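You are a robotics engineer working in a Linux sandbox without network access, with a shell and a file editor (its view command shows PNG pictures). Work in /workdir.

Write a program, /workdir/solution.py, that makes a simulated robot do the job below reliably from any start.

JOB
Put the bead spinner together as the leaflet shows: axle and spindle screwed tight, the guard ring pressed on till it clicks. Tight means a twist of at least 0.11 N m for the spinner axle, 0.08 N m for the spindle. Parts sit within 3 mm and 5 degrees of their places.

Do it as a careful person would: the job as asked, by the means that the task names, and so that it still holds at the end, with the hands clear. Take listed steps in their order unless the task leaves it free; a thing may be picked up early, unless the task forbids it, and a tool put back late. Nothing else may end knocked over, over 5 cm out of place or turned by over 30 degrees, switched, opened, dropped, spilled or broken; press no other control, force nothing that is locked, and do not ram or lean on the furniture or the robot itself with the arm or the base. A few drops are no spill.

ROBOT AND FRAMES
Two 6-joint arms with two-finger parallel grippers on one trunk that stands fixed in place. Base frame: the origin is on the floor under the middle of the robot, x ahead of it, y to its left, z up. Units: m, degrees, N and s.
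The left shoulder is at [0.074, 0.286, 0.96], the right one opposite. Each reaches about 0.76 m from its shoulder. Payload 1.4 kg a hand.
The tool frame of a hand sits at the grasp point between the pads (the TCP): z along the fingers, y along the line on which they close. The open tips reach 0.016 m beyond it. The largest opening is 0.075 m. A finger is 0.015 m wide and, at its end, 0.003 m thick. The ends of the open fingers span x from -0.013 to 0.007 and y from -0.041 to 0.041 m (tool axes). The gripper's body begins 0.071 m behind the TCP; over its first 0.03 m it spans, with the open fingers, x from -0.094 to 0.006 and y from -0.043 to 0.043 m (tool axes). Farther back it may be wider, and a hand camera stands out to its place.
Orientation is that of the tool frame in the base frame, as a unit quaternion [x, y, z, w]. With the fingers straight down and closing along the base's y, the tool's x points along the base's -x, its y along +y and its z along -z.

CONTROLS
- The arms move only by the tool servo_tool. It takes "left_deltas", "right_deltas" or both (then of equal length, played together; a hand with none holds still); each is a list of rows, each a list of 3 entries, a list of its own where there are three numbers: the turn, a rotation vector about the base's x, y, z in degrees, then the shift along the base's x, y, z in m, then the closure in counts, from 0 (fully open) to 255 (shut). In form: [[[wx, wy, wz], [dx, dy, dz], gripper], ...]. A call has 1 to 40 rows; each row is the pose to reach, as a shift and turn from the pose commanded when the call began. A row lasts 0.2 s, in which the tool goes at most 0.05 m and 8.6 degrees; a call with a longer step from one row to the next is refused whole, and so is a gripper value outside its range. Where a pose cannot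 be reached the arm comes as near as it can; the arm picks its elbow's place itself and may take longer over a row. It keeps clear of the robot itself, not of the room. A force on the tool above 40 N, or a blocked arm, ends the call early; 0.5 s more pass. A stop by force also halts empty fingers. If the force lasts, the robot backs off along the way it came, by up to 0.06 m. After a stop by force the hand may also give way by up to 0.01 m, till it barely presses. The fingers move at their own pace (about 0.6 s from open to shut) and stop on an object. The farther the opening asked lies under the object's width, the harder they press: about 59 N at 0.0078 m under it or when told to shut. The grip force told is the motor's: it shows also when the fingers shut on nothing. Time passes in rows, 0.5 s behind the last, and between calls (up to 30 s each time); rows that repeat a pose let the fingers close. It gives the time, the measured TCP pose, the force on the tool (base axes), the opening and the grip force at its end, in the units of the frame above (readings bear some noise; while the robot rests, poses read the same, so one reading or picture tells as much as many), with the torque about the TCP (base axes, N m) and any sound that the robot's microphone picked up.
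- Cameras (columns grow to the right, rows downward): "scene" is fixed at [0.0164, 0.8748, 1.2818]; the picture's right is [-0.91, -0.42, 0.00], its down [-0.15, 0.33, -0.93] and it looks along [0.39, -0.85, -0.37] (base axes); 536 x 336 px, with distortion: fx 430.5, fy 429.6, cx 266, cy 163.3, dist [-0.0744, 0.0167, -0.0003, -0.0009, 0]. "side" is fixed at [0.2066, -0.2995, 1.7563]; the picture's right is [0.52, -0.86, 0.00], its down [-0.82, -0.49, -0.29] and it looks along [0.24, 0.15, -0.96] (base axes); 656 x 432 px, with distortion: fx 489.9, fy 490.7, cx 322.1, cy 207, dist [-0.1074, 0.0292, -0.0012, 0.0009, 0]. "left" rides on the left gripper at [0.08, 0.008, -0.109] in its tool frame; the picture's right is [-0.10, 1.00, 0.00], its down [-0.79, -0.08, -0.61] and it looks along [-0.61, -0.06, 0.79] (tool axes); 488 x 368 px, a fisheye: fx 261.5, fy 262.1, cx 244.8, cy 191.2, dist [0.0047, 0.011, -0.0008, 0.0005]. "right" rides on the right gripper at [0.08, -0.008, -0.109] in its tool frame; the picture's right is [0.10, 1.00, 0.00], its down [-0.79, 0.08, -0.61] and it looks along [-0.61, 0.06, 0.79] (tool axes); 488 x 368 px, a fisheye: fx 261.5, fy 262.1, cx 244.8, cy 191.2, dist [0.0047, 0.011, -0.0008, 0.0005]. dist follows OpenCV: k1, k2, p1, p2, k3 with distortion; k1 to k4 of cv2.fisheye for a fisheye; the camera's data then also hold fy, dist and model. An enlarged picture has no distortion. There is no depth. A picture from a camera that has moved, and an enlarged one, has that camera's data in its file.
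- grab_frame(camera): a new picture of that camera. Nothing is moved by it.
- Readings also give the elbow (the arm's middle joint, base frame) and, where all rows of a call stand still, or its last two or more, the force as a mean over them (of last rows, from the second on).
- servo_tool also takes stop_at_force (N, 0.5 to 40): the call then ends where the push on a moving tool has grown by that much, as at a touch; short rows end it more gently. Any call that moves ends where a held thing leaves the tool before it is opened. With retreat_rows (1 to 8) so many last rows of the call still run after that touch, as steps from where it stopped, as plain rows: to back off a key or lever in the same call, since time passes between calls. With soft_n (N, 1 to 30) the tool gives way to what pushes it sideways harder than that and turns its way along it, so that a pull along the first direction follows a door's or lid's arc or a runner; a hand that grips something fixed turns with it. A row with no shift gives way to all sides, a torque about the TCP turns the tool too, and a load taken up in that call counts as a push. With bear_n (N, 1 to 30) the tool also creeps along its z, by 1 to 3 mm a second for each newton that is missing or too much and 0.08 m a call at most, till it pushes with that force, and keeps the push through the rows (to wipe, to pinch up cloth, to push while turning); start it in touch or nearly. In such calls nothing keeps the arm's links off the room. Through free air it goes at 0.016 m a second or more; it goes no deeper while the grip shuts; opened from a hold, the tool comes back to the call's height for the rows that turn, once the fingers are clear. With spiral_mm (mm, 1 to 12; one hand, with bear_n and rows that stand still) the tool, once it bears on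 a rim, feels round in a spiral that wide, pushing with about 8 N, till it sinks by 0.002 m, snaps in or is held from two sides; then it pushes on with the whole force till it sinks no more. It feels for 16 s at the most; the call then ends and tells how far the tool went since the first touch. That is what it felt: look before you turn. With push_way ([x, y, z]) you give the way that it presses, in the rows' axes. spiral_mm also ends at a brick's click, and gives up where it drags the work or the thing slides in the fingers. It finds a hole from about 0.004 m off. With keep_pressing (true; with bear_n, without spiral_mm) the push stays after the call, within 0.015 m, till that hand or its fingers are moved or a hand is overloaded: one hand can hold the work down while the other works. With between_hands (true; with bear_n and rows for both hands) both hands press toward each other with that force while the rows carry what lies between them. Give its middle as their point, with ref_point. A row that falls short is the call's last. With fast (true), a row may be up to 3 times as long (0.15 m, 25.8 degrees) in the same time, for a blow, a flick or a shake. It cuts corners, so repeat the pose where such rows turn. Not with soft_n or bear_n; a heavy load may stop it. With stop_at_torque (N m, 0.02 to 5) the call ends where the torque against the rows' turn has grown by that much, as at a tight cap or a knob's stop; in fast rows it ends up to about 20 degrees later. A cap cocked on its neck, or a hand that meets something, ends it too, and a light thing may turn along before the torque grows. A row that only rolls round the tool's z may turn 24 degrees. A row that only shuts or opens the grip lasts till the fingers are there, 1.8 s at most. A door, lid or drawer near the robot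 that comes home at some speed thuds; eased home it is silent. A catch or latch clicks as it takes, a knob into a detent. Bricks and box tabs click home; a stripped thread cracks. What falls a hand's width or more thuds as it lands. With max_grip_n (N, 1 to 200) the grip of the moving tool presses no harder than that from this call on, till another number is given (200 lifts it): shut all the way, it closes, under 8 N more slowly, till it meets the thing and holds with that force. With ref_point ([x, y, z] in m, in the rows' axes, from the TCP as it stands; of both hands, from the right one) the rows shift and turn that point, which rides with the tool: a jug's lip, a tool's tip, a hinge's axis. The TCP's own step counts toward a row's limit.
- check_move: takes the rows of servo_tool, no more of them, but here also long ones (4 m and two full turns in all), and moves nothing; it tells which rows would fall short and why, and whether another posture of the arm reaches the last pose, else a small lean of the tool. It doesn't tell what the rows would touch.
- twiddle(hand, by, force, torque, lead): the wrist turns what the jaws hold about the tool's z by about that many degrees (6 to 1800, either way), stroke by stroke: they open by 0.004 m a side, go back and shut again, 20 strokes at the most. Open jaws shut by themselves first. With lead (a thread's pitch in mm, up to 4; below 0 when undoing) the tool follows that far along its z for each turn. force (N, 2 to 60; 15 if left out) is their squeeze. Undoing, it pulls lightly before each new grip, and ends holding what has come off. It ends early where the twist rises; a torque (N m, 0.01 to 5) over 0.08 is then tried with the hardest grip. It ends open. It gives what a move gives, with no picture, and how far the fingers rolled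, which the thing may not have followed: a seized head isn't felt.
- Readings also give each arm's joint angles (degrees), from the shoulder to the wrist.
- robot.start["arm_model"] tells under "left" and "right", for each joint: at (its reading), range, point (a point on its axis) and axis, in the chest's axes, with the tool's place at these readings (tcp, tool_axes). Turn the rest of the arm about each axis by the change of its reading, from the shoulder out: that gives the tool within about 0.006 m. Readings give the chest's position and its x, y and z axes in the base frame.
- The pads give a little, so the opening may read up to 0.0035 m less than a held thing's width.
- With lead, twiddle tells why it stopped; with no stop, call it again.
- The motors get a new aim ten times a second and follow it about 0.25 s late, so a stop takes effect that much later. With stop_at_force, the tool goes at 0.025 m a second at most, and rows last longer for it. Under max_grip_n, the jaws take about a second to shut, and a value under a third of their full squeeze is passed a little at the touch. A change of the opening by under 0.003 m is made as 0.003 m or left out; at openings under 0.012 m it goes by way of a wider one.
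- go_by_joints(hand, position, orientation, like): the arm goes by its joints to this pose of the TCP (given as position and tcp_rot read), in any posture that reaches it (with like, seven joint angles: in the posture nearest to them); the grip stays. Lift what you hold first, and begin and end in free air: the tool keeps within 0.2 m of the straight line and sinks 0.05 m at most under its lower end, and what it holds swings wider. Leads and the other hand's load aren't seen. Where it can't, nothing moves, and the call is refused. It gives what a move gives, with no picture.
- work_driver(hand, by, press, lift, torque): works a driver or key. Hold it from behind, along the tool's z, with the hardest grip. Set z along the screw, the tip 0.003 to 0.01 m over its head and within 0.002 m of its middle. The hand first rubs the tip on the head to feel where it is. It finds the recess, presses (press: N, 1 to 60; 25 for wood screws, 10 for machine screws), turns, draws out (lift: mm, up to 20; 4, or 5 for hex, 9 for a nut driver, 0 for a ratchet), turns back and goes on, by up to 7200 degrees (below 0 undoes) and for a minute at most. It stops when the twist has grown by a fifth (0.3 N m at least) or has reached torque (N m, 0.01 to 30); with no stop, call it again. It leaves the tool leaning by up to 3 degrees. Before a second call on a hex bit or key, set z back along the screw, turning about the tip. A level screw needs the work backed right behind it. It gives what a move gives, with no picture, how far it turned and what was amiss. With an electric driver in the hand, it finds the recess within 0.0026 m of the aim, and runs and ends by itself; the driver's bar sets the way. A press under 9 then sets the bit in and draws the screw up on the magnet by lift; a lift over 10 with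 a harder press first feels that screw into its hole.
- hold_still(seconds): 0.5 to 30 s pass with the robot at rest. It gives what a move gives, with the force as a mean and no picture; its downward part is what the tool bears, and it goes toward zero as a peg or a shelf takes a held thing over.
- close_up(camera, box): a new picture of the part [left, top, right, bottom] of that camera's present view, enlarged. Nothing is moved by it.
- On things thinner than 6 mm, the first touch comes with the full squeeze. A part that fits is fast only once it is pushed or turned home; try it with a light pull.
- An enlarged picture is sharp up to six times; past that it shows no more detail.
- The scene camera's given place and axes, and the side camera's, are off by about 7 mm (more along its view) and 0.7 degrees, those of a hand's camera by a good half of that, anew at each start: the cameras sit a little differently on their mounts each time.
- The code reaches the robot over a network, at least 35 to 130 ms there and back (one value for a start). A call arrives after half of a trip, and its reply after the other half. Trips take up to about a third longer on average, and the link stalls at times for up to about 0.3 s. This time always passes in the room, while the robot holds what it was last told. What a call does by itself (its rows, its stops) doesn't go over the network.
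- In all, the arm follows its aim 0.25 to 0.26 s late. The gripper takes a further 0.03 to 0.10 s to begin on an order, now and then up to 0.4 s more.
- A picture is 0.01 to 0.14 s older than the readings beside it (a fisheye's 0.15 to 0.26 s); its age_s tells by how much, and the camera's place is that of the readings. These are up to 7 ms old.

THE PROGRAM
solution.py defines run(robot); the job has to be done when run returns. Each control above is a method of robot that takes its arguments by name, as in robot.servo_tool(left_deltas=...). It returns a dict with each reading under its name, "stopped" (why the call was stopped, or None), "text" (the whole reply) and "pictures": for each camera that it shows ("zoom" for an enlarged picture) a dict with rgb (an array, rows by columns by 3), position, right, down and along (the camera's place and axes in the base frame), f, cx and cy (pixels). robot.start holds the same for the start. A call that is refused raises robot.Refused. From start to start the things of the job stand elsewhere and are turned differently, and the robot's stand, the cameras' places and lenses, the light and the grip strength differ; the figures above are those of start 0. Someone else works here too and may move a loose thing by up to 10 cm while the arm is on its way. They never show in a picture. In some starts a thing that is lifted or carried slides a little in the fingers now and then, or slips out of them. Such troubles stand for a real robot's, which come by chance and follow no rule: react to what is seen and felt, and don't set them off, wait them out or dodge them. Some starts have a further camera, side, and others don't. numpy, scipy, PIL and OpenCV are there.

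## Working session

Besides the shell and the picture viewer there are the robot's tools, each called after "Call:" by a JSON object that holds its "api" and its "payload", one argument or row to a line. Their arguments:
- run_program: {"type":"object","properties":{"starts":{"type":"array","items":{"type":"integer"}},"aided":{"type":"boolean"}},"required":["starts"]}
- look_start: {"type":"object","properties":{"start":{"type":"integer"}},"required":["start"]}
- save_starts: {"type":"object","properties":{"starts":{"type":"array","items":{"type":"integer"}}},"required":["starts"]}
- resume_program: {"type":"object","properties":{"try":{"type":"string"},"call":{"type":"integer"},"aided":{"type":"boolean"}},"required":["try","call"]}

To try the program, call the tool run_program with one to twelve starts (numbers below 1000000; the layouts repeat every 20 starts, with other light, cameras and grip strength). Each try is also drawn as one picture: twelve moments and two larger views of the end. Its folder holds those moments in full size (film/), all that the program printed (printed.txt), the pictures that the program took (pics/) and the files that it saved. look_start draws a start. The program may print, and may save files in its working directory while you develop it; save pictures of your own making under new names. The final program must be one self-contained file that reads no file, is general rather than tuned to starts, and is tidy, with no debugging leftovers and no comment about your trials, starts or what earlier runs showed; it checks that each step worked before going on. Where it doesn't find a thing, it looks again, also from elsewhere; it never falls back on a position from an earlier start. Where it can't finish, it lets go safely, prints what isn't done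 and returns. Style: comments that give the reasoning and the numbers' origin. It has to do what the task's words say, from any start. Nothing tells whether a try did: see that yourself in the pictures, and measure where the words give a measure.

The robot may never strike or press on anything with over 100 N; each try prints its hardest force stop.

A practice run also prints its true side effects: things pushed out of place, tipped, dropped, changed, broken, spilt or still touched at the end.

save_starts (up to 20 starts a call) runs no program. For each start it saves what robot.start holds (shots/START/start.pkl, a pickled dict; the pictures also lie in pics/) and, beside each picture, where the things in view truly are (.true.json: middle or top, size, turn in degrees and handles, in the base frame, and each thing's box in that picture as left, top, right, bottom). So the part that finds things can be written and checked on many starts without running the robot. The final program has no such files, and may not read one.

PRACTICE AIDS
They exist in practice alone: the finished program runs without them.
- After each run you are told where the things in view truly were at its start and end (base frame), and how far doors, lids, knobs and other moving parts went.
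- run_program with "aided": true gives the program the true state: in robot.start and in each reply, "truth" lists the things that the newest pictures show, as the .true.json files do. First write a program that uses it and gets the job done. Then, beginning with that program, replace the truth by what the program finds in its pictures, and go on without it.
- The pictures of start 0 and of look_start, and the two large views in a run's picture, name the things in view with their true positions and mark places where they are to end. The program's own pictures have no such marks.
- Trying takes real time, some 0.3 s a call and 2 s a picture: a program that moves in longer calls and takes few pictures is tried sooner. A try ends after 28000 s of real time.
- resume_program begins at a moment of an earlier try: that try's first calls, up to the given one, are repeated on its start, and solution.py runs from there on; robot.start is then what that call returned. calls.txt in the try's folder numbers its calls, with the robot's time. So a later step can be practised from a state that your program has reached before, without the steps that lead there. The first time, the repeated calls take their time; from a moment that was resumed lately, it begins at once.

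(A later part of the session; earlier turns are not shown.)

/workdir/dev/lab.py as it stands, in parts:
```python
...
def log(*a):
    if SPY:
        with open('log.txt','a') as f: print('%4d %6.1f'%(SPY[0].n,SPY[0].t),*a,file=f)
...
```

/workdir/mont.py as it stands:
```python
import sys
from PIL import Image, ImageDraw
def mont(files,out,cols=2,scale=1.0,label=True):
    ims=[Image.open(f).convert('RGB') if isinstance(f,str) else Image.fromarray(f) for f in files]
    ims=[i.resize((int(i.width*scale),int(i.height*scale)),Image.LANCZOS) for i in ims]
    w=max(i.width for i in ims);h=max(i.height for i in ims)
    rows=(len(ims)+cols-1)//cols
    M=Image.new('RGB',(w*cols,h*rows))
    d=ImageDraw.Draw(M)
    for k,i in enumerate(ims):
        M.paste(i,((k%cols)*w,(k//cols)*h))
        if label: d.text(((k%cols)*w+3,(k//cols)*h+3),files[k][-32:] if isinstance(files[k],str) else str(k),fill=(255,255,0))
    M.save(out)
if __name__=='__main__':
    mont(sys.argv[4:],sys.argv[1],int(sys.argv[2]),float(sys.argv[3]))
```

```bash
cd /workdir; cat src/a_geometry.py src/c_parts.py dev/lab.py mk.sh ov.sh
```

```text
import functools
import itertools

import cv2
import numpy as np
from scipy.ndimage import distance_transform_edt
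from scipy.spatial import cKDTree
from scipy.spatial.transform import Rotation

MM = 0.001
TABLE = 0.74                      # height of the table top
X, Y, Z = np.eye(3)


class Trouble(Exception):
    """A step could not be done or did not pass its check."""


# ---------------------------------------------------------------- poses

def unit(v):
    return v / (np.linalg.norm(v, axis=-1, keepdims=True) + 1e-12)


def ramp(x, low, high):
    return np.clip((x - low) / (high - low), 0, 1)


def wrap(degrees):
    return (degrees + 180) % 360 - 180


def rot(axis, degrees):
    x, y, z = unit(np.asarray(axis, float))
    k = np.array([[0, -z, y], [z, 0, -x], [-y, x, 0]])
    a = np.radians(degrees)
    return np.eye(3) + np.sin(a) * k + (1 - np.cos(a)) * k @ k


def rot_by(vector):
    """The turn of a rotation vector in degrees."""
    return rot(vector, np.linalg.norm(vector))


def turn_of(r):
    """The rotation vector, in degrees, of a turn."""
    return Rotation.from_matrix(r).as_rotvec(degrees=True)


def swing(a, b):
    """The least turn that takes direction a to direction b."""
    axis = np.cross(a, b)
    return rot(axis + 1e-9 * X, np.degrees(np.arctan2(np.linalg.norm(axis), np.dot(a, b))))


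def angle(a, b):
    return np.degrees(np.arccos(np.clip(unit(a) @ unit(b), -1, 1)))


def bearing_of(v):
    return np.degrees(np.arctan2(v[1], v[0]))


def pose(p=(0, 0, 0), r=np.eye(3)):
    t = np.eye(4)
    t[:3, :3], t[:3, 3] = r, p
    return t


def inv(t):
    return pose(-t[:3, :3].T @ t[:3, 3], t[:3, :3].T)


def carry(t, points):
    return np.asarray(points) @ t[:3, :3].T + t[:3, 3]


def shifted(t, by):
    return pose(t[:3, 3] + by, t[:3, :3])


def raised(t, height):
    return shifted(t, height * Z)


def turned(t, r, about):
    return pose(about + r @ (t[:3, 3] - about), r @ t[:3, :3])


def difference(a, b):
    """Shift (m) and turn (degrees) from pose a to pose b."""
    return np.r_[b[:3, 3] - a[:3, 3], turn_of(b[:3, :3] @ a[:3, :3].T)]


def moved(t, d):
    return pose(t[:3, 3] + d[:3], rot_by(d[3:]) @ t[:3, :3])


def leaning(heading, lean):
    """Tool axes with the closing line level. The fingers lean from straight down toward the
    heading; the camera is behind them and gets lower as the lean grows."""
    return rot(Z, heading) @ rot(Y, -lean) @ np.diag([-1.0, 1.0, -1.0])


# ---------------------------------------------------------------- the arms

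# Link lengths and joint ranges as robot.start["arm_model"] gives them, without its fixed joint.
ARM_BASE = {"left": np.array([0.06, 0.3, 0.96]), "right": np.array([0.06, -0.3, 0.96])}
ARM_SIGN = {"left": -1, "right": 1}
SHOULDER, UPPER_ARM, FOREARM, WRIST_LINK = 0.02, 0.264, np.array([0.245, 0, 0.06]), 0.074
WRIST_TO_TCP = np.array([0.044, 0, 0.1663])
# The elbow's own range begins at 2; near there the arm is straight and cannot be steered.
JOINT_RANGE = np.array([[-148, 173], [-88, 118], [20, 175], [-88, 88], [2, 178], [-118, 118]])


def joints_for(side, t):
    """Joint angles for a tool pose, or None where it is beyond the arm's length."""
    s, r = ARM_SIGN[side], t[:3, :3]
    wrist = t[:3, 3] - r @ WRIST_TO_TCP - ARM_BASE[side]
    yaw = bearing_of(wrist)
    r = rot(Z, -yaw) @ r
    across = np.degrees(np.arcsin(np.clip(r[1, 2], -1, 1)))
    pitch = np.arctan2(-r[0, 2], -r[2, 2])
    roll = bearing_of((rot(Y, np.degrees(pitch)) @ rot(X, across) @ leaning(0, 0)).T @ r[:, 0])
    out = np.hypot(*wrist[:2]) - SHOULDER + WRIST_LINK * np.sin(pitch)
    up = wrist[2] + WRIST_LINK * np.cos(pitch)
    span, fore = np.hypot(out, up), np.linalg.norm(FOREARM)
    if not 0.1 < span < UPPER_ARM + fore:
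        return None
    shoulder = np.degrees(np.arctan2(out, up) - np.arccos(
        (UPPER_ARM ** 2 + span ** 2 - fore ** 2) / (2 * UPPER_ARM * span)))
    elbow = np.degrees(np.arctan2(FOREARM[2], FOREARM[0]) + np.arccos(
        (span ** 2 - UPPER_ARM ** 2 - fore ** 2) / (2 * UPPER_ARM * fore)))
    return np.array([s * yaw, shoulder, elbow, np.degrees(pitch) + 180 - shoulder - elbow,
                     90 - s * across, s * roll])


def chain(side, q):
    """The tool pose at these joint angles, and the places of elbow and the two wrist joints."""
    s = ARM_SIGN[side]
    yaw, pitch = rot(Z, s * q[0]), rot(Y, q[1] + q[2] + q[3] - 180)
    links = np.cumsum([SHOULDER * X + rot(Y, q[1]) @ (UPPER_ARM * Z),
                       rot(Y, q[1] + q[2] - 90) @ FOREARM, pitch @ (-WRIST_LINK * Z)], axis=0)
    links = links @ yaw.T + ARM_BASE[side]
    r = yaw @ pitch @ rot(X, s * (90 - q[4])) @ leaning(0, 0) @ rot(Z, s * q[5])
    return pose(links[2] + r @ WRIST_TO_TCP, r), links


def joint_room(side, t):
    """Degrees left to the nearest joint limit at a tool pose; below 0 it is out of reach."""
    q = joints_for(side, t)
    return -90.0 if q is None else min((q - JOINT_RANGE[:, 0]).min(), (JOINT_RANGE[:, 1] - q).min())


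# The finger plate in the tool frame: one edge is straight along z, the other sweeps back
# toward the gripper's body. Its back thickens from the thin end to the root.
TIP, FINGER_EDGE = 0.016, 0.007
FINGER_Z = np.array([-0.062, -0.048, -0.040, -0.022, TIP])
FINGER_SWEEP = np.array([-0.097, -0.097, -0.065, -0.040, -0.006])
FINGER_BACK = np.array([0.030, 0.024, 0.020, 0.011, 0.003])
WIDEST = 0.075
PAD = np.array([0, 0, 0.01])                  # where the pads mostly touch
CORNER = np.array([0.007, 0, 0.0153])         # the lowest point of leaning fingers


def in_gripper(p, opening, margin):
    """Whether points (tool frame) lie in the fingers or the body, grown by the margin."""
    x, y, z = p[..., 0], np.abs(p[..., 1]) - opening / 2, p[..., 2]
    finger = ((z < TIP + margin) & (x < FINGER_EDGE + margin) & (y > -margin)
              & (x > np.interp(z - margin, FINGER_Z, FINGER_SWEEP))
              & (y < np.interp(z, FINGER_Z, FINGER_BACK) + margin))
    return np.where(z > FINGER_Z[0], finger, (x < FINGER_EDGE + margin) & (y < 0.04))


# ---------------------------------------------------------------- the parts

# Sizes in mm, as measured in enlarged pictures of the parts.
GREY, BRASS, DARK, PALE = "grey", "brass", "dark wood", "pale wood"
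FOOT = Block((162, 116, 20.5), DARK, [(-23, 7.25, BRASS), (63, 6.5, None)])
INSERT, NEEDLE_HOLE = np.array([[-23, 0, 20.5], [63, 0, 20.5]]) * MM
RACK = Block((216, 44, 15), PALE)
PEG = Lathe([(0, 0, GREY), (4, 0, GREY), (4, 30, GREY), (0, 30, GREY)])
PEGS = np.array([-90, -48, -6]) * MM
# The polished shaft mirrors the table at its rim, so it looks a little thinner than it is.
AXLE = Lathe([(0, 0, GREY), (2.3, 0, GREY), (2.8, 0.6, GREY), (2.8, 9, BRASS), (11.6, 9, BRASS),
              (13, 10.2, BRASS), (13, 18.6, BRASS), (11.6, 19.8, BRASS), (5.8, 19.8, BRASS),
              (5.8, 22, BRASS), (3.5, 22, GREY), (3.5, 52, GREY), (2.3, 54, GREY), (0, 54, GREY)])
SPINDLE = Lathe([(0, 0, DARK), (11.4, 0, DARK), (12, 0.6, DARK), (12, 18.5, DARK), (7, 29.8, DARK),
                 (5.9, 67.6, DARK), (3.8, 72, DARK), (0, 72, DARK)])
BEARING = Lathe([(4.2, 0, GREY), (10.4, 0, GREY), (11, 0.6, GREY), (11, 6.4, GREY), (10.4, 7, GREY),
                 (9.36, 7, "red"), (5.93, 7, GREY), (4.2, 7, GREY)])
SLEEVE = Lathe([(4.2, 0, GREY), (7, 0, GREY), (7, 16, GREY), (4.7, 16, GREY), (4.2, 15.5, GREY)])
BOWL = Lathe([(r, z, PALE) for r, z in ((0, 0), (34, 0), (44.8, 5.3), (48.7, 13.3), (50, 17), (50, 33.8),
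                                        (49.2, 34.6), (46.6, 34.6), (45.8, 33.8), (45.8, 20), (30, 8),
                                        (17, 8), (17, 46.8), (15.3, 48.5))]
             + [(2.9, 48.5, GREY), (2.9, 58.4, GREY), (2.3, 59, GREY), (0, 59, GREY)])
RING = Lathe([(r, z, "teal") for r, z in ((50.5, 0), (53.5, 0), (53.5, 8.9), (52.2, 10.4), (39.5, 12),
                                          (39.5, 23.9), (35.9, 23.9), (35.9, 6.2), (50.5, 6.6))])
NEEDLE = Lathe([(r, z, "purple") for r, z in ((0, 0), (6, 0), (6, 44), (3.4, 50.5), (0, 50.5))])
# The needle's wire rises from the handle and bends toward +x through three eighths of a circle.
STEM = np.arange(51, 91.5)[:, None] * Z * MM
HOOK = np.array([(11.2, 0, 91.4) - 11.2 * rot(Y, a) @ X for a in range(5, 136, 5)]) * MM


class Fingers:
    """The outline of both fingertips as their own camera sees it, in the tool frame."""

    # From the back of one finger over its end to the swept edge of its pad; y from the pad.
    CORNERS = np.array([(7, 13.05, -30), (7, 6.44, -14), (7, 3.99, 0), (7, 2.38, 9), (7, 1.16, 15.3),
                        (7, 0, 15.3), (-5.3, 0, 15.3), (-12.76, 0, 8), (-22.63, 0, -5),
                        (-30.63, 0, -18)]) * MM
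    middle, size = np.zeros(3), 0.09

    def __init__(self, opening):
        self.opening = opening

    def outline(self, eye, step):
        pieces = []
        for side in (1, -1):
            corners = (self.CORNERS + self.opening / 2 * Y) * [1, side, 1]
            for a, b in zip(corners, corners[1:]):
                pieces.append((*line(a, b, side * unit(np.cross(b - a, eye - a)), step), GREY))
        return joined(pieces)


# ---- development helpers
import pickle,time,sys,os,traceback
np.set_printoptions(precision=2,suppress=True,linewidth=170)
def overlay(fits,scale=1,gamma=0.8,view=None):
    v=view or fits[0].view;im=cv2.resize((255*(v.lens['rgb']/255.)**gamma).astype(np.uint8),None,fx=scale,fy=scale,interpolation=cv2.INTER_CUBIC)
    for k,f in enumerate(fits):
        p,uv,n,c=f.outline()
        if len(p)<2: continue
        g,ok=f.edges(uv,n,c,3)
        for u,o,gg in zip(uv,ok,g):
            x,y=(int(round(t)) for t in (u+.5)*scale-.5)
            cv2.rectangle(im,(x,y),(x+1,y+1),(0,255,255) if o and abs(gg)<1.3 else (255,0,255),-1)
        cv2.putText(im,'%.2f/%d'%(f.support,f.count),(30,28+14*k),0,0.45,(255,255,0),1)
    return im
NPIC=[0];SPY=[]
def keep(im,tag=''):
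    im=np.ascontiguousarray(im);cv2.putText(im,tag,(30,14),0,0.45,(255,255,0),1);cv2.imwrite('o%03d.jpg'%NPIC[0],im[...,::-1]);NPIC[0]+=1;return NPIC[0]-1
def mm(d): return np.round(np.array(d)*([1e3]*3+[1]*3)[:len(d)],1)
def log(*a):
    if SPY:
        with open('log.txt','a') as f: print('%4d %6.1f'%(SPY[0].n,SPY[0].t),*a,file=f)
class Spy:
    """wraps the robot: remembers truths and texts"""
    def __init__(s,robot,n=0): SPY[:]=[s];s._r=robot;s.start=robot.start;s.Refused=robot.Refused;s.truth={};s._see(robot.start);s.f=open('replies.txt','w');s.t=robot.start.get('t',0);s.n=n
    def _see(s,r):
        seen={}
        for t in r.get('truth') or []: seen.setdefault(t['name'],[]).append(t)
        s.truth.update(seen);s.seen=seen
    def __getattr__(s,n):
        def call(**k):
            s.n+=1;r=getattr(s._r,n)(**k)
            if r.get('truth'): s._see(r)
            s.t=r.get('t',s.t)
            s.f.write('--- %d %s %s\n%s\n'%(s.n,n,{a:(b if 'deltas' not in a else (len(b),np.round(b[-1][0],1),np.round(np.array(b[-1][1])*1e3,1),b[-1][2])) for a,b in k.items()},r['text'][:1500]));s.f.flush()
            odd=[l for l in r['text'].split('\n') if not l.startswith(('left_','right_','chest','t:','left joints','right joints'))]
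            if odd and n in('servo_tool','hold_still'): log('SAID',' | '.join(odd)[:250])
            return r
        return call
def tell(*names):
    r=SPY[0]
    return ' '.join('T:%s %s y%d t%d z%s'%(n[-6:],t['centre'][:2],t['yaw'],t['tilt'],t['foot_top_z'][0]) for n in names for t in r.seen.get(n,[]))
SHAPES={k:v for k,v in list(globals().items()) if k.isupper() and hasattr(v,'outline')}
def shape_name(sh): return next((k for k,v in SHAPES.items() if v is sh),type(sh).__name__)
class Pk(pickle.Pickler):
    def persistent_id(s,o):
        if isinstance(o,Spy): return 'robot'
        if isinstance(o,type) and o.__name__ in globals() and globals()[o.__name__] is o: return 'class:'+o.__name__
        if hasattr(o,'outline') and not isinstance(o,type) and shape_name(o) in SHAPES: return shape_name(o)
class Upk(pickle.Unpickler):
    def persistent_load(s,k): return (SPY[0] if SPY else None) if k=='robot' else globals()[k[6:]] if k.startswith('class:') else SHAPES[k]
def save(o,path,mode='wb'):
    with open(path,mode) as f: Pk(f).dump(o)
def restore(path):
    with open(path,'rb') as f: return Upk(f).load()
def dump(job,name):
    r=SPY[0];save(dict(job=job,start=r.start,n=r.n),'job_%s.pkl'%name);log('DUMP',name)
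def undump(robot,path):
    r=Spy(robot);d=restore(path);r.start=d['start'];r.n=d['n'];fresh={p.name:p for p in kit()}
    for p in d['job'].parts: p.__dict__.update({k:v for k,v in fresh[p.name].__dict__.items() if k not in('place','mounted','proud','fast')})
    return d['job']
def record(f,tag):
    if not SPY: return
    v=f.view;k=keep(overlay([f]),tag)
    save(dict(lens=v.lens,tint=v.tint,tool=v.tool,mount=v.mount,opening=v.opening,shape=f.shape,guess=f.guess,spread=np.linalg.inv(f.prior),covers=f.covers,pose=f.pose,support=f.support,truth=SPY[0].seen,tag=tag),'fit%03d.pkl'%k)
    log('  o%03d'%k,tag,'%.2f/%d'%(f.support,f.count),mm(difference(f.guess,f.pose)))
def wrap_method(cls,name,after):
    old=getattr(cls,name)
    def new(s,*a,**k):
        r=old(s,*a,**k);after(s,r,*a,**k);return r
    setattr(cls,name,new)
wrap_method(Bench,'look',lambda s,f,hand,shape,*a,**k:record(f,hand.side[0]+' '+shape_name(shape)))
wrap_method(Calibration,'observe',lambda s,r,hand,f:record(f,hand.side[0]+' sight'))
def _found(s,r,views):
    log('FOUND foot',mm(s.foot[:3,3])[:2],round(s.calibration.state[26]),'rack',None if s.rack is None else mm(s.rack[:3,3])[:2],*['%s %s'%(p.name[-6:],None if p.place is None else (*np.int32(mm(carry(p.place,p.shape.middle))).tolist(),int(bearing_of(p.place[:3,2])),int(angle(p.place[:3,2],Z)))) for p in s.parts if not p.mounted])
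    if SPY: save(dict(views=views,job=s,truth=SPY[0].truth),'survey%d.pkl'%s.surveys)
wrap_method(Bench,'find_all',_found)
def _plan(s,r,side,part,tool,*a,**k): log('AT',part.name,side,'hd %d lean %d room %d'%(bearing_of(-tool[:3,0]+tool[:3,2]),angle(tool[:3,2],-Z),joint_room(side,tool)),'miss',mm(difference(r[0].tool,r[0].meant))[:3])
wrap_method(Bench,'approach',_plan)
wrap_method(Hand,'shut',lambda s,r,*a:log('shut',s.side,s.opening))
wrap_method(Hand,'twist',lambda s,r,n:log('twist',n,round(r,2),tell('spinner axle' if s.opening>.02 else 'spindle'),tell('spinner foot' if s.opening>.02 else 'spinner bowl')))
def _press(s,r,path,force,at):
    if s.part or np.array_equal(at,CORNER): log('press',force,'short',mm(carry(s.tool,at)-carry(path[-1],at)))
wrap_method(Hand,'press',_press)
TRUE={'axle':'spinner axle','first bearing':'ball bearing','second bearing':'ball bearing','sleeve':'spacer sleeve','bowl':'spinner bowl','guard ring':'guard ring','spindle':'spindle','needle':'beading needle'}
wrap_method(Bench,'confirm',lambda s,r,hand,part,proud:log('CONFIRMED',part.name,tell(TRUE[part.name],'spinner foot')))
wrap_method(Job,'see_hook',lambda s,r:log('HOOK',round(r,1),'world',round(wrap(r+bearing_of(s.place(s.needle)[:3,0])),1),tell('beading needle','spinner foot')))
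wrap_method(Job,'next_needle_move',lambda s,r,h:log('MOVE',r[0],'lean',round(angle(r[1][:3,2],-Z)),r[2:]))
_attempt=Job.attempt
def attempt(s,action,*a):
    def spy(*a):
        try: action(*a)
        except (Trouble,s.robot.Refused) as e: log('TROUBLE',e,[(f.name,f.lineno) for f in traceback.extract_tb(e.__traceback__)][1:]);raise
    return _attempt(s,spy,*a)
Job.attempt=attempt
def drive(job,first=0,last=99,only=None):
    for i,(name,step) in enumerate(job.steps()):
        if first<=i<=last and (only is None or i in only):
            dump(job,str(i));log('STEP',i,name)
            if not job.do(step): print('FAILED',name);break
    dump(job,'end')
    for hand in job.hands.values(): job.attempt(job.park,hand)
#!/bin/bash
cd /workdir; cat src/[a-z]_*.py dev/lab.py "$@" > solution.py; python -c "import ast;ast.parse(open('solution.py').read())"
#!/bin/bash
# ov.sh run out cols scale idx...
cd /workdir; d=$(ls -d runs/$1* | head -1); o=$2; c=$3; s=$4; shift 4
python mont.py v/$o.png $c $s $(for i in "$@"; do printf "$d/o%03d.jpg " $i; done) >/dev/null
```

```bash
cd /workdir; sed -i "s/('left_','right_','chest','t:','left joints','right joints'))\]/('left_','right_','chest','t:','left joints','right joints','stops so far'))]/" dev/lab.py; cat > lg.sh <<'E'
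#!/bin/bash
# lg.sh RUN_startS [pattern] : log without pictures
grep -v "SAID stops so far: [0-9]*$" /workdir/runs/$1/log.txt | grep -E "${2:-.}" | cut -c1-${3:-200}
E
chmod +x lg.sh; grep -A22 -E "^--- (100|101|348|411) " runs/035_start10/replies.txt | grep -E "^---|left_|stopped" | cut -c1-200; ./lg.sh 035_start7 | head -120
```

```text
--- 100 hold_still {'seconds': 0.5}
left_position: [0.4425, -0.0819, 0.7807]
left_tcp_rot: [0.068, 0.921, -0.08, 0.374]
left_wrist_force: [0.1, -1.7, 13.7]
left_mean force: [0.87, -1.68, 13.61]
left_wrist_torque: [0.18, -0.19, 0.22]
left_gripper_width: 0.0247
left_grip_force: 50.0
left_joint angles: [49.5, 47.5, 0.0, 93.6, -1.2, 112.7, 32.5]
left_elbow: [0.1991, 0.1371, 1.1388]
--- 101 servo_tool {'left_deltas': (2, array([-0.4,  0.8, -4.5]), array([-1.1,  4.3, -0.8]), 255)}
left_position: [0.4467, -0.0817, 0.7862]
left_tcp_rot: [0.104, 0.913, -0.093, 0.383]
left_wrist_force: [0.4, 0.0, -0.8]
left_wrist_torque: [-0.05, 0.01, 0.08]
left_gripper_width: 0.0247
left_grip_force: 49.6
left_joint angles: [48.7, 46.3, 0.0, 95.5, -4.7, 110.3, 27.7]
left_elbow: [0.199, 0.1418, 1.1421]
stopped in row 2 (left hand): the arm was blocked; the commanded pose is now the measured one
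--- 348 servo_tool {'left_deltas': (3, array([3.5, 3.6, 0.3]), array([-12.7,  12. , -28.1]), 8)}
left_position: [0.4498, -0.0758, 0.8412]
left_tcp_rot: [0.38, 0.843, -0.186, 0.332]
left_wrist_force: [0.4, 0.4, 3.3]
left_mean force: [0.43, 0.18, 3.43]
left_wrist_torque: [0.0, 0.05, -0.07]
left_gripper_width: 0.0724
left_grip_force: 0.1
left_joint angles: [41.7, 38.9, 0.0, 93.8, 3.2, 81.7, -3.4]
left_elbow: [0.1992, 0.1759, 1.1661]
--- 411 servo_tool {'left_deltas': (3, array([5.9, 5.9, 0.4]), array([-25.4,  24.8, -32.3]), 8)}
left_position: [0.4573, -0.0854, 0.8511]
left_tcp_rot: [0.373, 0.83, -0.211, 0.356]
left_wrist_force: [0.3, -0.6, 0.0]
left_wrist_torque: [-0.03, -0.12, -0.01]
left_gripper_width: 0.0725
left_grip_force: 0.4
left_joint angles: [41.3, 38.7, 0.0, 94.3, -1.1, 79.9, -2.5]
left_elbow: [0.1988, 0.1779, 1.1661]
stopped in row 3 (left hand): the arm was blocked (hand on something outside); the commanded pose is now the measured one
   0    0.0 DUMP 0
   0    0.0 STEP 0 find the parts
   3    4.3   o000 l sight 0.90/124 [ 1.1  7.9 -0.2 -0.5 -0.1 -1.6]
   5    7.5   o001 l sight 0.81/89 [-0.7  2.  -0.4 -0.2 -0.   0.2]
   7   10.8   o002 l sight 0.71/157 [-0.1  1.2 -0.2 -0.3 -0.  -0.7]
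   9   13.0   o003 l sight 0.77/94 [ 0.1 -0.5 -0.8 -0.2  0.1 -0.7]
  12   20.9   o004 r sight 0.87/135 [ 1.2 -0.2 -0.8  0.2 -0.2  0.1]
  14   24.1   o005 r sight 0.85/149 [-0.4 -0.6 -0.2  0.1 -0.1 -0.1]
  16   26.3   o006 r sight 0.81/112 [ 0.2 -0.1 -0.2  0.2  0.1  0.3]
  16   26.3 FOUND foot [510.3  94.3] 95 rack [442.5 -64.2] axle (371, -148, 753, 121, 89) earing (351, -53, 768, 0, 0) sleeve (392, -58, 773, 0, 0) earing (435, -63, 768, 0, 0) bowl (516, 250, 769, 0,
  16   26.3 DUMP 1
  16   26.3 STEP 1 screw the axle in
  22   53.2   o007 r AXLE 0.68/198 [-2.1  3.5 -0.1 -0.6 -0.4 -0.6]
  24   54.8   o008 r AXLE 0.66/215 [-0.2 -0.8  0.1  0.1  0.1  0.2]
  25   56.7 AT axle right hd 119 lean 0 room 29 miss [0.1 0.5 0.4]
  26   58.5 shut right 0.025
  31   70.9 press 1 short [-1.8 -1.5  0.3]
  34   74.7   o009 r AXLE 0.38/213 [ 4.5 -8.  -2.1  0.3  0.1 -3.5]
  38   79.9   o010 r AXLE 0.46/224 [-5.1 -3.  -8.8  2.9  1.8  5.3]
  40   81.7   o011 r AXLE 0.52/248 [-1.3  0.6 -2.   2.1  1.3 -0. ]
  42   84.9 SAID the right forearm leant on something, up to 5 N
  44   86.8 SAID the right forearm leant on something, up to 4 N
  44   86.8 AT axle right hd -90 lean 27 room 34 miss [-3.3 -1.8 -7.7]
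  45   88.8 SAID the right forearm leant on something, up to 4 N
  45   88.8 shut right 0.0064
  47   91.6   o012 r AXLE 0.62/180 [-0.5  2.5 -3.4 -8.3 -4.5  0.8]
  48   91.6   o013 r AXLE 0.74/116 [-1.2  2.5 -1.4  5.4  3.4 -1.5]
  50   99.4   o014 r sight 0.82/290 [-0.8 -0.6 -0.   0.  -0.1 -0.6]
  51   99.4   o015 r AXLE 0.47/186 [-0.1  1.8  0.3 -0.   0.   0.7]
  52   99.4   o016 r AXLE 0.75/119 [-0.2  0.2 -0.  -0.4  0.6  0.1]
  57  103.9   o017 r FOOT 0.80/137 [ 0.6  1.8  1.3  0.1 -0.4 -0. ]
  58  103.9   o018 r AXLE 0.61/189 [ 0.1  0.1  0.1 -0.1 -1.1  0.2]
  59  103.9   o019 r AXLE 0.73/119 [-0.5 -0.3 -0.1 -0.5 -0.1  0.2]
  64  108.6   o020 r FOOT 0.55/211 [ 4.6  3.3 -0.7  0.1 -0.3  0.1]
  68  113.5 press 1.5 short [1.8 1.7 4.4]
  70  115.3   o021 r AXLE 0.65/193 [-0.3 -0.4 -1.  -0.1 -0.  -0.1]
  72  116.5   o022 r FOOT 0.56/205 [-0.3  2.6  0.8 -0.1 -0.  -0.3]
  77  122.2 press 1.5 short [-0.3  0.3  3.6]
  79  124.0   o023 r AXLE 0.62/191 [ 2.4  0.3 -0.2  0.6 -2.3 -0.1]
  80  124.0   o024 r AXLE 0.70/114 [ 1.4  0.4  0.5 -0.1 -0.9  0. ]
  84  127.3   o025 r FOOT 0.57/203 [ 0.3  1.7 -0.5  0.1 -0.1 -0. ]
  87  131.1 press 1.5 short [0.9 2.1 4.8]
  89  132.9   o026 r AXLE 0.61/194 [-0.9 -0.  -0.8  0.2  0.4  0. ]
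  90  132.9   o027 r AXLE 0.63/120 [-2.2 -1.  -0.4 -0.6  2.  -0.1]
  92  134.2   o028 r FOOT 0.57/191 [-1.2  0.6  0.  -0.   0.1  0. ]
  94  136.9 press 1.5 short [1.  0.5 4.4]
  96  138.7   o029 r AXLE 0.57/191 [ 1.1  0.3 -0.3  0.6 -2.1  0. ]
  97  138.7   o030 r AXLE 0.70/115 [ 2.1  1.2  0.5  1.  -1.9  0. ]
 100  141.0   o031 r FOOT 0.59/203 [ 2.4  0.1  1.2  0.1 -0.1 -0.3]
 103  144.8 press 1.5 short [0.4 1.4 3.7]
 105  146.5   o032 r AXLE 0.62/196 [-1.3 -0.9 -0.9 -0.4  0.9 -0.1]
 106  146.5   o033 r AXLE 0.71/120 [-2.2 -1.2 -0.4 -0.9  2.1 -0.1]
 110  149.9   o034 r FOOT 0.58/193 [-2.2 -0.  -1.4 -0.3  0.   0.2]
 113  153.6 press 1.5 short [1.1 1.6 4.3]
 115  155.4   o035 r AXLE 0.58/190 [ 2.4  1.3 -0.2  1.  -2.6  0.1]
 116  155.4   o036 r AXLE 0.71/119 [ 2.9  1.7  0.7  1.1 -2.1  0. ]
 119  157.7   o037 r FOOT 0.61/189 [0.4 0.4 0.6 0.3 0.1 0. ]
 124  163.4 press 1.5 short [1.6 2.5 4.4]
 125  165.2 TROUBLE the axle does not go in [('screw_in_axle', 1656), ('mount', 1602), ('put_in', 1556)]
 127  167.0   o038 r AXLE 0.68/193 [-1.1 -0.9 -1.   0.1 -1.5  0. ]
 129  168.7   o039 r sight 0.89/266 [-0.2 -0.2  0.   0.  -0.1 -0.2]
 130  168.7   o040 r AXLE 0.63/191 [-0.2 -0.2  0.1 -0.1  0.1  0. ]
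 131  168.7   o041 r AXLE 0.74/119 [-0.4 -0.2  0.1 -0.9  2.3 -0.1]
 133  170.3   o042 r FOOT 0.82/120 [-2.   1.1  1.3 -0.  -0.1  0. ]
 134  170.3   o043 r AXLE 0.62/189 [-1.8 -0.9 -0.4 -0.9  1.6  0. ]
 135  170.3   o044 r AXLE 0.77/118 [ 0.3  0.2  0.1 -0.1  0.3 -0. ]
 138  172.9   o045 r FOOT 0.45/187 [-3.3  0.4  0.1  0.1 -0.2 -0. ]
 142  177.7 press 1.5 short [0.3 0.6 3.4]
 144  179.4   o046 r AXLE 0.50/191 [-0.8 -0.7 -1.  -0.1 -0.8 -0. ]
 145  179.4   o047 r AXLE 0.77/120 [-2.8 -1.3 -0.6 -0.6  1.6 -0.1]
 148  181.8   o048 r FOOT 0.44/196 [-1.6 -0.1 -0.   0.   0.2 -0.1]
 153  187.5 press 1.5 short [-0.4  0.6  3.3]
 155  189.3   o049 r AXLE 0.63/190 [ 1.8  0.5  0.1  0.3 -1.7 -0. ]
 156  189.3   o050 r AXLE 0.71/116 [ 3.5  1.8  0.9  1.2 -2.8  0. ]
 159  191.6   o051 r FOOT 0.46/193 [-1.   0.8  1.2  0.1  0.   0. ]
 164  197.3 press 1.5 short [0.5 0.2 2.9]
 166  199.1   o052 r AXLE 0.58/190 [-1.7 -1.2 -0.9 -1.1  1.   0. ]
 167  199.1   o053 r AXLE 0.73/121 [-3.5 -1.9 -0.7 -1.3  2.5 -0.1]
 170  201.3   o054 r FOOT 0.45/176 [-2.8 -1.7 -1.4 -0.4 -0.3 -0.2]
 174  206.1 press 1.5 short [-0.6 -0.2  3.4]
 176  207.8   o055 r AXLE 0.62/194 [ 3.1  1.3  0.1  1.7 -4.2 -0. ]
 177  207.8   o056 r AXLE 0.68/119 [ 0.8  0.4  0.2  0.6 -1.4  0. ]
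 181  211.2   o057 r FOOT 0.47/182 [-0.6 -1.3  1.6  0.4  0.4 -0.2]
 184  214.9 press 1.5 short [-0.7 -0.1  2.2]
 186  216.7   o058 r AXLE 0.62/190 [ 2.2  1.1 -0.2  1.1 -2.6  0. ]
 187  216.7   o059 r AXLE 0.70/116 [ 2.4  1.4  0.2  0.5 -0.6  0. ]
 189  218.0   o060 r FOOT 0.59/204 [-1.4  1.7  0.4 -0.1  0.1 -0.1]
 194  223.8 press 1.5 short [-0.3  0.4  2.4]
 196  225.6   o061 r AXLE 0.58/194 [-0.2 -0.5 -0.7  0.6 -2.3  0. ]
 197  225.6   o062 r AXLE 0.72/118 [-2.4 -1.3 -0.4 -0.9  1.5 -0.1]
 201  228.9   o063 r FOOT 0.49/190 [ 1.5 -0.7 -0.2  0.   0.1 -0.1]
 204  232.7 press 1.5 short [-0.6 -0.3  1.9]
 205  234.5 TROUBLE the axle does not go in [('screw_in_axle', 1656), ('mount', 1602), ('put_in', 1556)]
 209  246.7 press 1 short [ 1.6 -1.5 -0.5]
 212  250.3   o064 r AXLE 0.35/229 [ 5.6 -5.4 -0.9  0.2  0.2  0.9]
 218  260.9   o065 r AXLE 0.55/195 [ 0.4 -2.  -1.2  1.8  1.6 -4. ]
 220  262.5   o066 r AXLE 0.58/212 [ 0.1 -0.9 -0.6  1.1  1.  -0. ]
 222  265.5 AT axle right hd -44 lean 15 room 41 miss [0.3 0.  0.4]
 223  267.3 shut right 0.0246
 227  274.5 press 1 short [-1.4 -1.5 -0.3]
 230  278.0   o067 r AXLE 0.40/215 [ 3.3 -4.9  0.8  0.9  0.8 -3.3]
 234  283.3   o068 r AXLE 0.50/223 [-1.9 -2.9 -1.7  0.6  0.7  3.6]
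 236  285.0   o069 r AXLE 0.45/247 [-0.9  0.7 -0.7  1.   1.   0.4]
 237  287.0 AT axle right hd -48 lean 26 room 36 miss [-0.3 -0.3  0.1]
 238  289.5 shut right 0.0067
 240  291.9   o070 r AXLE 0.61/186 [ 1.5 -0.1  4.7  8.5  8.3 -0. ]
 241  291.9   o071 r AXLE 0.79/113 [ 0.7 -0.   5.  10.3 10.6 -0.3]
 241  291.9 TROUBLE the hand has no room to put the axle in [('screw_in_axle', 1656), ('mount', 1601), ('cheapest', 1183)]
 243  294.1   o072 r AXLE 0.69/186 [ 0.7  0.2  1.3  0.2  0.1 -0.3]
 243  294.1 TROUBLE the hand has no room to put the axle in [('screw_in_axle', 1656), ('mount', 1601), ('cheapest', 1183)]
 247  304.4 press 1 short [-1.6  1.   0.2]
 250  308.2   o073 r AXLE 0.35/226 [ 0.3  7.2 -0.8 -0.2  0.  -1.2]
 250  308.2 TROUBLE the axle is not where it should be [('recover', 1829), ('put_aside', 1516), ('lay_down', 1510), ('lose', 1407)]
 253  318.4   o074 l sight 0.86/121 [-0.  -0.1 -0.1  0.  -0.  -0. ]
 255  321.7   o075 l sight 0.69/149 [ 0.   0.1 -0.1 -0.2  0.  -0.1]
 257  324.0   o076 l sight 1.00/68 [ 1.  -0.7 -1.1 -0.3 -0.1 -0. ]
 260  331.8   o077 r sight 0.87/166 [ 0.   0.2 -0.3  0.2 -0.1 -0. ]
 262  335.1   o078 r sight 0.85/115 [ 0.7  0.8 -1.2  0.  -0.4 -0.1]
 264  337.4   o079 r sight 0.75/99 [ 0.2  0.3 -0.2  0.2  0.2  0.2]
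 264  337.4 FOUND foot [509.3  93.5] 94 rack [438.9 -64.9] axle (390, -217, 750, 91, 104) earing (350, -54, 768, 0, 0) sleeve (389, -56, 773, 0, 0) earing (433, -64, 768, 0, 0) bowl (516, 249, 769, 0,
```

```bash
cd /workdir; ./lg.sh 035_start7 | tail -n +121 | grep -v " o[0-9]* . sight" | cut -c1-150 | tail -42; echo; ./lg.sh 035_start0 | grep -v " o[0-9]* . sight" | cut -c1-150 | head -50
```

```text
 313  425.2   o093 r AXLE 0.47/190 [ 2.7  1.8  0.3  1.6 -4.4 -0.1]
 314  425.2   o094 r AXLE 0.46/114 [ 4.8  3.   1.7  1.3 -1.6  0.1]
 318  428.8   o095 r FOOT 0.49/218 [ 3.2  0.7  5.   0.1 -1.1  0.1]
 323  434.5 press 1.5 short [0.7 1.2 3.3]
 325  436.3   o096 r AXLE 0.58/191 [-2.5 -1.6 -1.1 -1.5  3.4 -0. ]
 326  436.3   o097 r AXLE 0.67/117 [-4.8 -2.5 -0.8 -2.9  6.4 -0.1]
 329  438.9   o098 r FOOT 0.81/201 [ 3.2  0.2 -2.7  0.1  0.5  0.3]
 332  442.8 press 1.5 short [-0.7  0.8  5.4]
 334  444.6   o099 r AXLE 0.49/187 [ 3.   1.2  0.5  2.8 -5.   0. ]
 335  444.6   o100 r AXLE 0.71/116 [-0.8 -0.3 -0.2  0.4  0.9 -0.1]
 337  446.0   o101 r FOOT 0.28/143 [ 0.5  0.   0.6 -0.   0.2  0. ]
 342  451.7 press 1.5 short [-0.3  0.4  6.6]
 344  453.5   o102 r AXLE 0.49/185 [ 3.   1.2  0.7  0.8 -2.8 -0. ]
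 345  453.5   o103 r AXLE 0.60/117 [ 6.6  3.3  2.2  1.7 -5.  -0.1]
 349  457.1   o104 r FOOT 0.56/216 [ 0.7  0.4  1.4  0.2 -1.6 -0. ]
 352  460.8 press 1.5 short [1.7 2.1 4. ]
 354  462.6   o105 r AXLE 0.46/186 [-2.6 -1.7 -1.4 -1.1  2.4 -0.2]
 355  462.6   o106 r AXLE 0.57/119 [-1.4 -0.7 -0.3 -0.7  0.9  0. ]
 357  464.0   o107 r FOOT 0.57/212 [-0.8  1.6  0.2 -0.1 -0.  -0.4]
 362  469.8 press 1.5 short [-2.2  0.8  0. ]
 366  473.6   o109 r AXLE 0.69/168 [-0.1  0.2 -0.4  1.5 -1.8  0. ]
 366  473.6 CONFIRMED axle T:r axle [0.515, 0.071] y-166 t0 z0.756 T:r foot [0.513, 0.094] y95 t0 z0.74
 371  488.4   o110 l AXLE 0.61/161 [ 0.5  1.4  2.5  1.9 -1.1  0. ]
 373  490.2   o111 l AXLE 0.65/211 [ 0.7  0.8  0.1  2.6 -2.2  0. ]
 376  494.2 AT axle left hd 39 lean 35 room 41 miss [-0.9  0.4  0.8]
 397  652.0   o113 l AXLE 0.53/193 [-1.3 -0.1  2.4  0.7 -1.   0. ]
 397  652.0 CONFIRMED axle T:r axle [0.513, 0.076] y-158 t0 z0.752 T:r foot [0.511, 0.099] y94 t0 z0.74
 401  659.1   o114 l AXLE 0.57/170 [ 2.9  2.5  3.2 -1.  -4.2 -0. ]
 403  660.7   o115 l AXLE 0.62/212 [-0.2  1.2 -0.8 -0.6 -2.9 -0. ]
 404  662.7 AT axle left hd -19 lean 45 room 63 miss [-0.9  0.3 -0.7]
 408  667.0 twist 4 0.01 T:r axle [0.513, 0.076] y-158 t0 z0.752 T:r foot [0.511, 0.099] y94 t0 z0.74
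 409  668.4 shut left 0.0246
 410  670.7 SAID stops so far: 1 | stopped in row 6 (left hand): the arm was blocked; the commanded pose is now the measured one
 410  670.7 TROUBLE stopped in row 6 (left hand): the arm was blocked; the commanded pose is now the measured one [('screw_in_axle', 1671), ('tighten'
 416  678.6   o116 l AXLE 0.54/169 [ 2.9  1.7  3.5 -2.1 -3.6 -0. ]
 418  680.2   o117 l AXLE 0.65/213 [ 0.2  1.8 -0.9 -0.6 -2.8 -0. ]
 420  683.2 AT axle left hd -19 lean 45 room 63 miss [-0.1 -0.6  1.3]
 424  687.4 twist 4 0.02 T:r axle [0.513, 0.076] y-162 t0 z0.752 T:r foot [0.512, 0.099] y94 t0 z0.74
 425  688.8 shut left 0.0246
 426  691.1 SAID stops so far: 2 | stopped in row 6 (left hand): the arm was blocked; the commanded pose is now the measured one
 426  691.1 TROUBLE stopped in row 6 (left hand): the arm was blocked; the commanded pose is now the measured one [('screw_in_axle', 1671), ('tighten'
 428  694.8 DUMP end

   0    0.0 DUMP 0
   0    0.0 STEP 0 find the parts
  16   26.4 FOUND foot [558.7 -81.5] -90 rack [ 494.6 -248.1] axle (564, -366, 753, 101, 89) earing (404, -237, 768, 0, 0) sleeve (446, -243, 773, 0, 
  16   26.4 DUMP 1
  16   26.4 STEP 1 screw the axle in
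  22   50.9   o007 r AXLE 0.81/156 [-0.  -2.2  0.   1.1  0.2  0.6]
  24   52.4   o008 r AXLE 0.60/206 [-0.6 -0.7 -0.4  0.5  0.1  0. ]
  28   57.2 AT axle right hd -77 lean 41 room 42 miss [-1.5  0.1  1.3]
  29   59.2 shut right 0.0248
  33   66.5 press 1 short [-3.1  1.   0.7]
  36   70.2   o009 r AXLE 0.71/167 [10.3  4.2 -0.1 -2.2 -0.3  9.4]
  40   80.0   o010 r AXLE 0.39/227 [-1.6  7.3 -3.9 -0.5 -0.1  0.3]
  42   81.5   o011 r AXLE 0.40/246 [-0.2 -0.2 -1.3 -0.4 -0.1  1.3]
  46   86.3 AT axle right hd 99 lean 26 room 23 miss [-1.2  0.2 -2.7]
  47   88.2 shut right 0.0067
  49   90.8   o012 r AXLE 0.49/182 [-0.3 -1.4  3.1 -9.2 -1.1  1.1]
  50   90.8   o013 r AXLE 0.65/110 [ -0.2  -0.5   4.3 -14.2  -1.9   0.8]
  50   90.8 TROUBLE the hand has no room to put the axle in [('screw_in_axle', 1656), ('mount', 1601), ('cheapest', 1183)]
  52   92.9   o014 r AXLE 0.67/178 [-0.  -1.1  1.4 -1.3  0.2  0.5]
  52   92.9 TROUBLE the hand has no room to put the axle in [('screw_in_axle', 1656), ('mount', 1601), ('cheapest', 1183)]
  56  100.2 press 1 short [-0.8  1.9  0.8]
  59  103.7   o015 r AXLE 0.33/227 [-0.6  7.3  2.  -0.3  0.1 -5.2]
  59  103.7 TROUBLE the axle is not where it should be [('recover', 1829), ('put_aside', 1516), ('lay_down', 1510), ('lose', 1407)]
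  73  131.4 FOUND foot [559.2 -82.2] -90 rack [ 494.9 -247.4] axle (432, -376, 750, 70, 104) earing (405, -239, 768, 0, 0) sleeve (448, -243, 773, 0, 
  79  157.2   o022 r AXLE 0.45/217 [-8.2  9.1 -9.1 -0.4  0.2 -8.1]
  81  158.8   o023 r AXLE 0.47/250 [ 0.2 -1.5 -0.3 -1.2  0.5  0.5]
  82  160.7 SAID the right forearm leant on something, up to 5 N
  83  161.7 SAID the right forearm leant on something, up to 10 N
  84  162.7 SAID the right forearm leant on something, up to 13 N
  85  163.6 SAID the right forearm leant on something, up to 16 N
  85  163.6 AT axle right hd 99 lean 24 room 28 miss [-16.   -0.1 -10.1]
  86  165.7 SAID the right forearm leant on something, up to 17 N
  86  165.7 shut right 0.0
  86  165.7 TROUBLE the fingers missed the axle [('screw_in_axle', 1656), ('mount', 1596), ('holder_of', 1584), ('fetch', 1465), ('take', 1414)]
  87  167.2 SAID the right forearm leant on something, up to 18 N
  88  169.0 SAID the right forearm leant on something, up to 18 N
 102  197.1 FOUND foot [559.6 -81.8] -90 rack [ 495.2 -248.7] axle (442, -381, 750, 102, 104) earing (405, -236, 768, 0, 0) sleeve (446, -241, 773, 0,
 108  223.6   o030 r AXLE 0.83/175 [ 0.1 -2.8 -1.8  2.5  0.5 -0.3]
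 110  225.1   o031 r AXLE 0.84/218 [-0.4 -1.7 -1.   0.9  0.2 -0.3]
 112  228.0 AT axle right hd -78 lean 25 room 50 miss [ 0.2 -0.   0.8]
 113  229.9 shut right 0.0244
 117  240.3 press 1 short [-1.9  0.8 -1.5]
 120  243.9   o032 r AXLE 0.42/204 [-5.3 -2.3 -2.2  0.1 -0.1  1.5]
 124  253.6   o033 r AXLE 0.45/225 [ -1.5  -8.7 -13.2   0.8  -0.4   0. ]
 126  255.3   o034 r AXLE 0.42/245 [ 1.1 -0.8 -0.7  1.9 -1.1 -2.8]
 130  260.1 AT axle right hd -118 lean 26 room 32 miss [-1.7  0.9 -9.5]
 131  262.1 shut right 0.0067
 133  264.9   o035 r AXLE 0.70/191 [ 3.3  0.9 -1.6  6.1 -4.1 -0.1]
 133  264.9 TROUBLE the hand has no room to put the axle in [('screw_in_axle', 1656), ('mount', 1601), ('cheapest', 1183)]
 137  279.3 press 1 short [-1.3 -0.1  2.4]
```

```bash
cd /workdir; ./ov.sh 035_start7 a 4 0.75 9 11 12 13 18 19 20 25 70 71 69 73; ls runs/035_start7 | grep -v -E "^(o[0-9]|fit)" | head -30; ls runs/035_start7/film | head -30
```

```text
calls.txt
film
film.png
job_0.pkl
job_1.pkl
job_end.pkl
log.txt
pics
printed.txt
replies.txt
solution.py
survey2.pkl
survey3.pkl
00_0s.png
01_26s.png
02_73s.png
03_99s.png
04_125s.png
05_157s.png
06_204s.png
07_257s.png
08_322s.png
09_425s.png
10_571s.png
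11_700s.png
```

View /workdir/v/a.png

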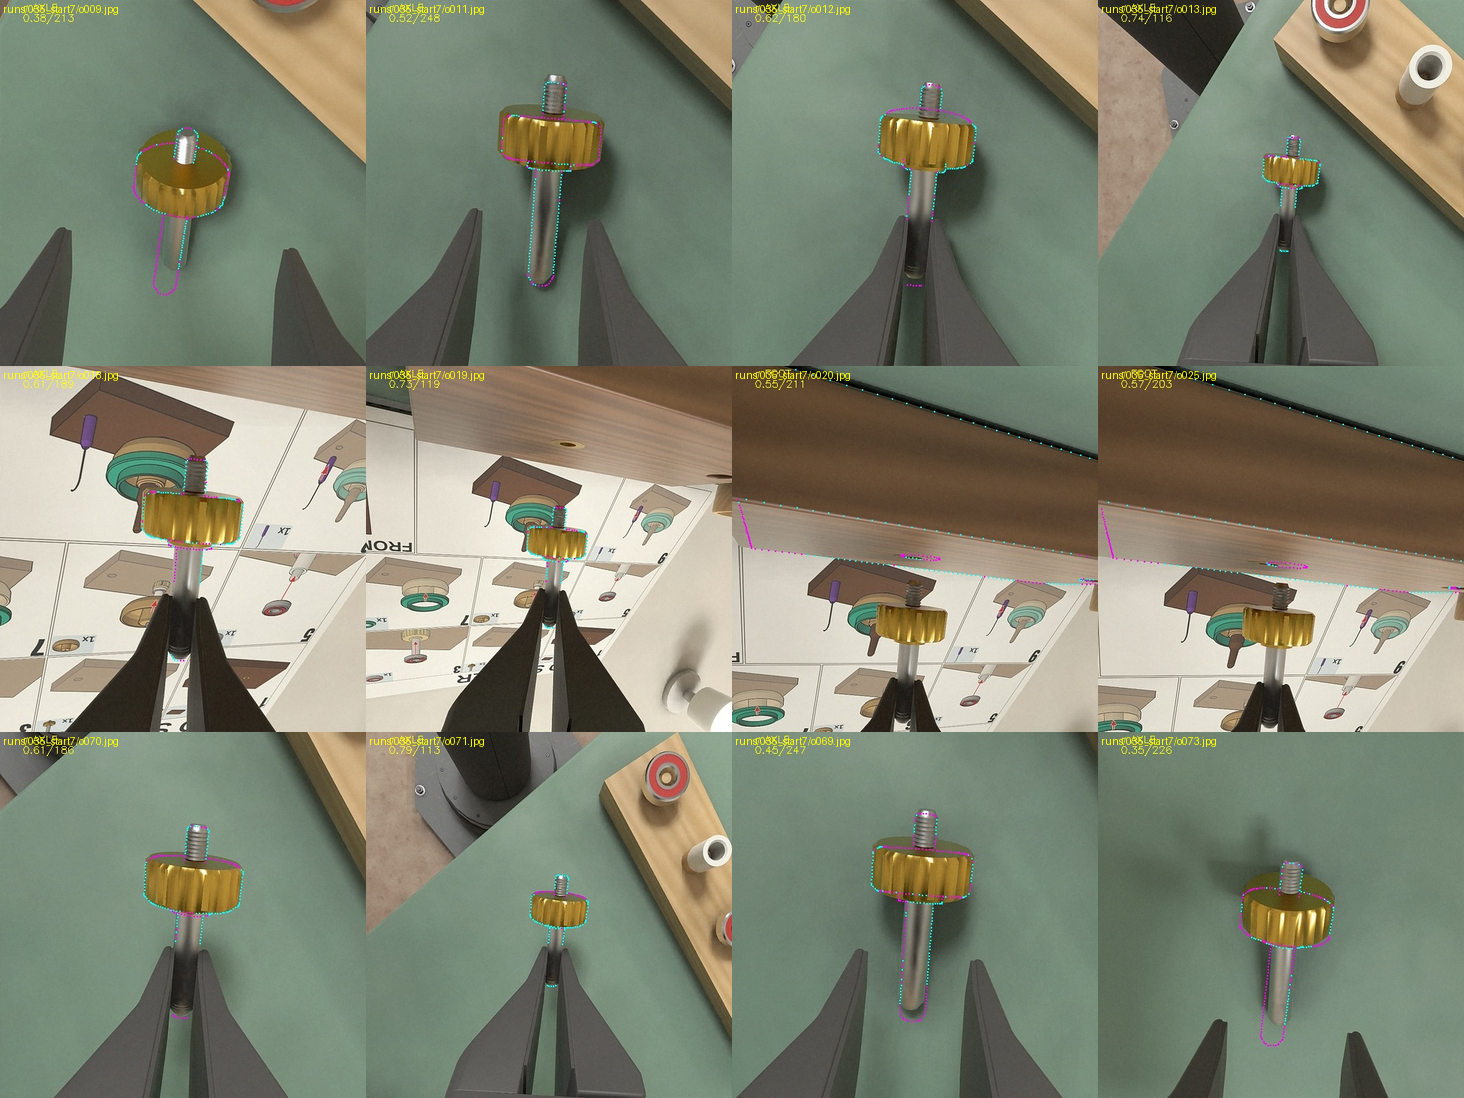

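```bash
cd /workdir; ls runs/035_start0/film; grep -A22 -E "^--- (85) " runs/035_start0/replies.txt | grep -E "^---|right_|leant" | cut -c1-200;  grep -A22 -E "^--- (44) " runs/035_start7/replies.txt | grep -E "^---|right_|leant" | cut -c1-200; python mont.py v/a.png 2 1.0 runs/035_start0/film/0[3-6]* >/dev/null
```

```text
00_0s.png
01_21s.png
02_50s.png
03_68s.png
04_91s.png
05_113s.png
06_129s.png
07_167s.png
08_217s.png
09_254s.png
10_309s.png
11_356s.png
--- 85 servo_tool {'right_deltas': (2, array([-0.1,  2.7, -0. ]), array([-13.4,  -1.1,  -3.4]), 170)}
right_position: [0.4495, -0.3557, 0.7612]
right_tcp_rot: [-0.583, 0.782, -0.063, -0.212]
right_wrist_force: [0.7, 0.0, 9.3]
right_wrist_torque: [0.1, -0.29, -0.04]
right_gripper_width: 0.0266
right_grip_force: 0.0
right_joint angles: [5.2, 60.1, 0.0, 73.9, 63.7, 108.7, -65.2]
right_elbow: [0.3079, -0.2771, 1.091]
the right forearm leant on something, up to 16 N
--- 86 servo_tool {'right_deltas': (3, array([0., 0., 0.]), array([0., 0., 0.]), 255), 'max_grip_n': 30}
--- 44 servo_tool {'right_deltas': (2, array([-0.6,  0.1,  0.2]), array([-2.5, -1.5, -6.7]), 170)}
right_position: [0.3854, -0.1375, 0.7562]
right_tcp_rot: [0.455, 0.844, 0.091, -0.269]
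right_wrist_force: [1.3, -2.7, 10.6]
right_wrist_torque: [-0.02, -0.14, 0.03]
right_gripper_width: 0.0256
right_grip_force: 0.0
right_joint angles: [9.0, 57.4, 0.0, 86.0, 56.6, 63.1, 60.9]
right_elbow: [0.2988, -0.2621, 1.1019]
the right forearm leant on something, up to 4 N
--- 45 servo_tool {'right_deltas': (3, array([0., 0., 0.]), array([0., 0., 0.]), 255), 'max_grip_n': 30}
```

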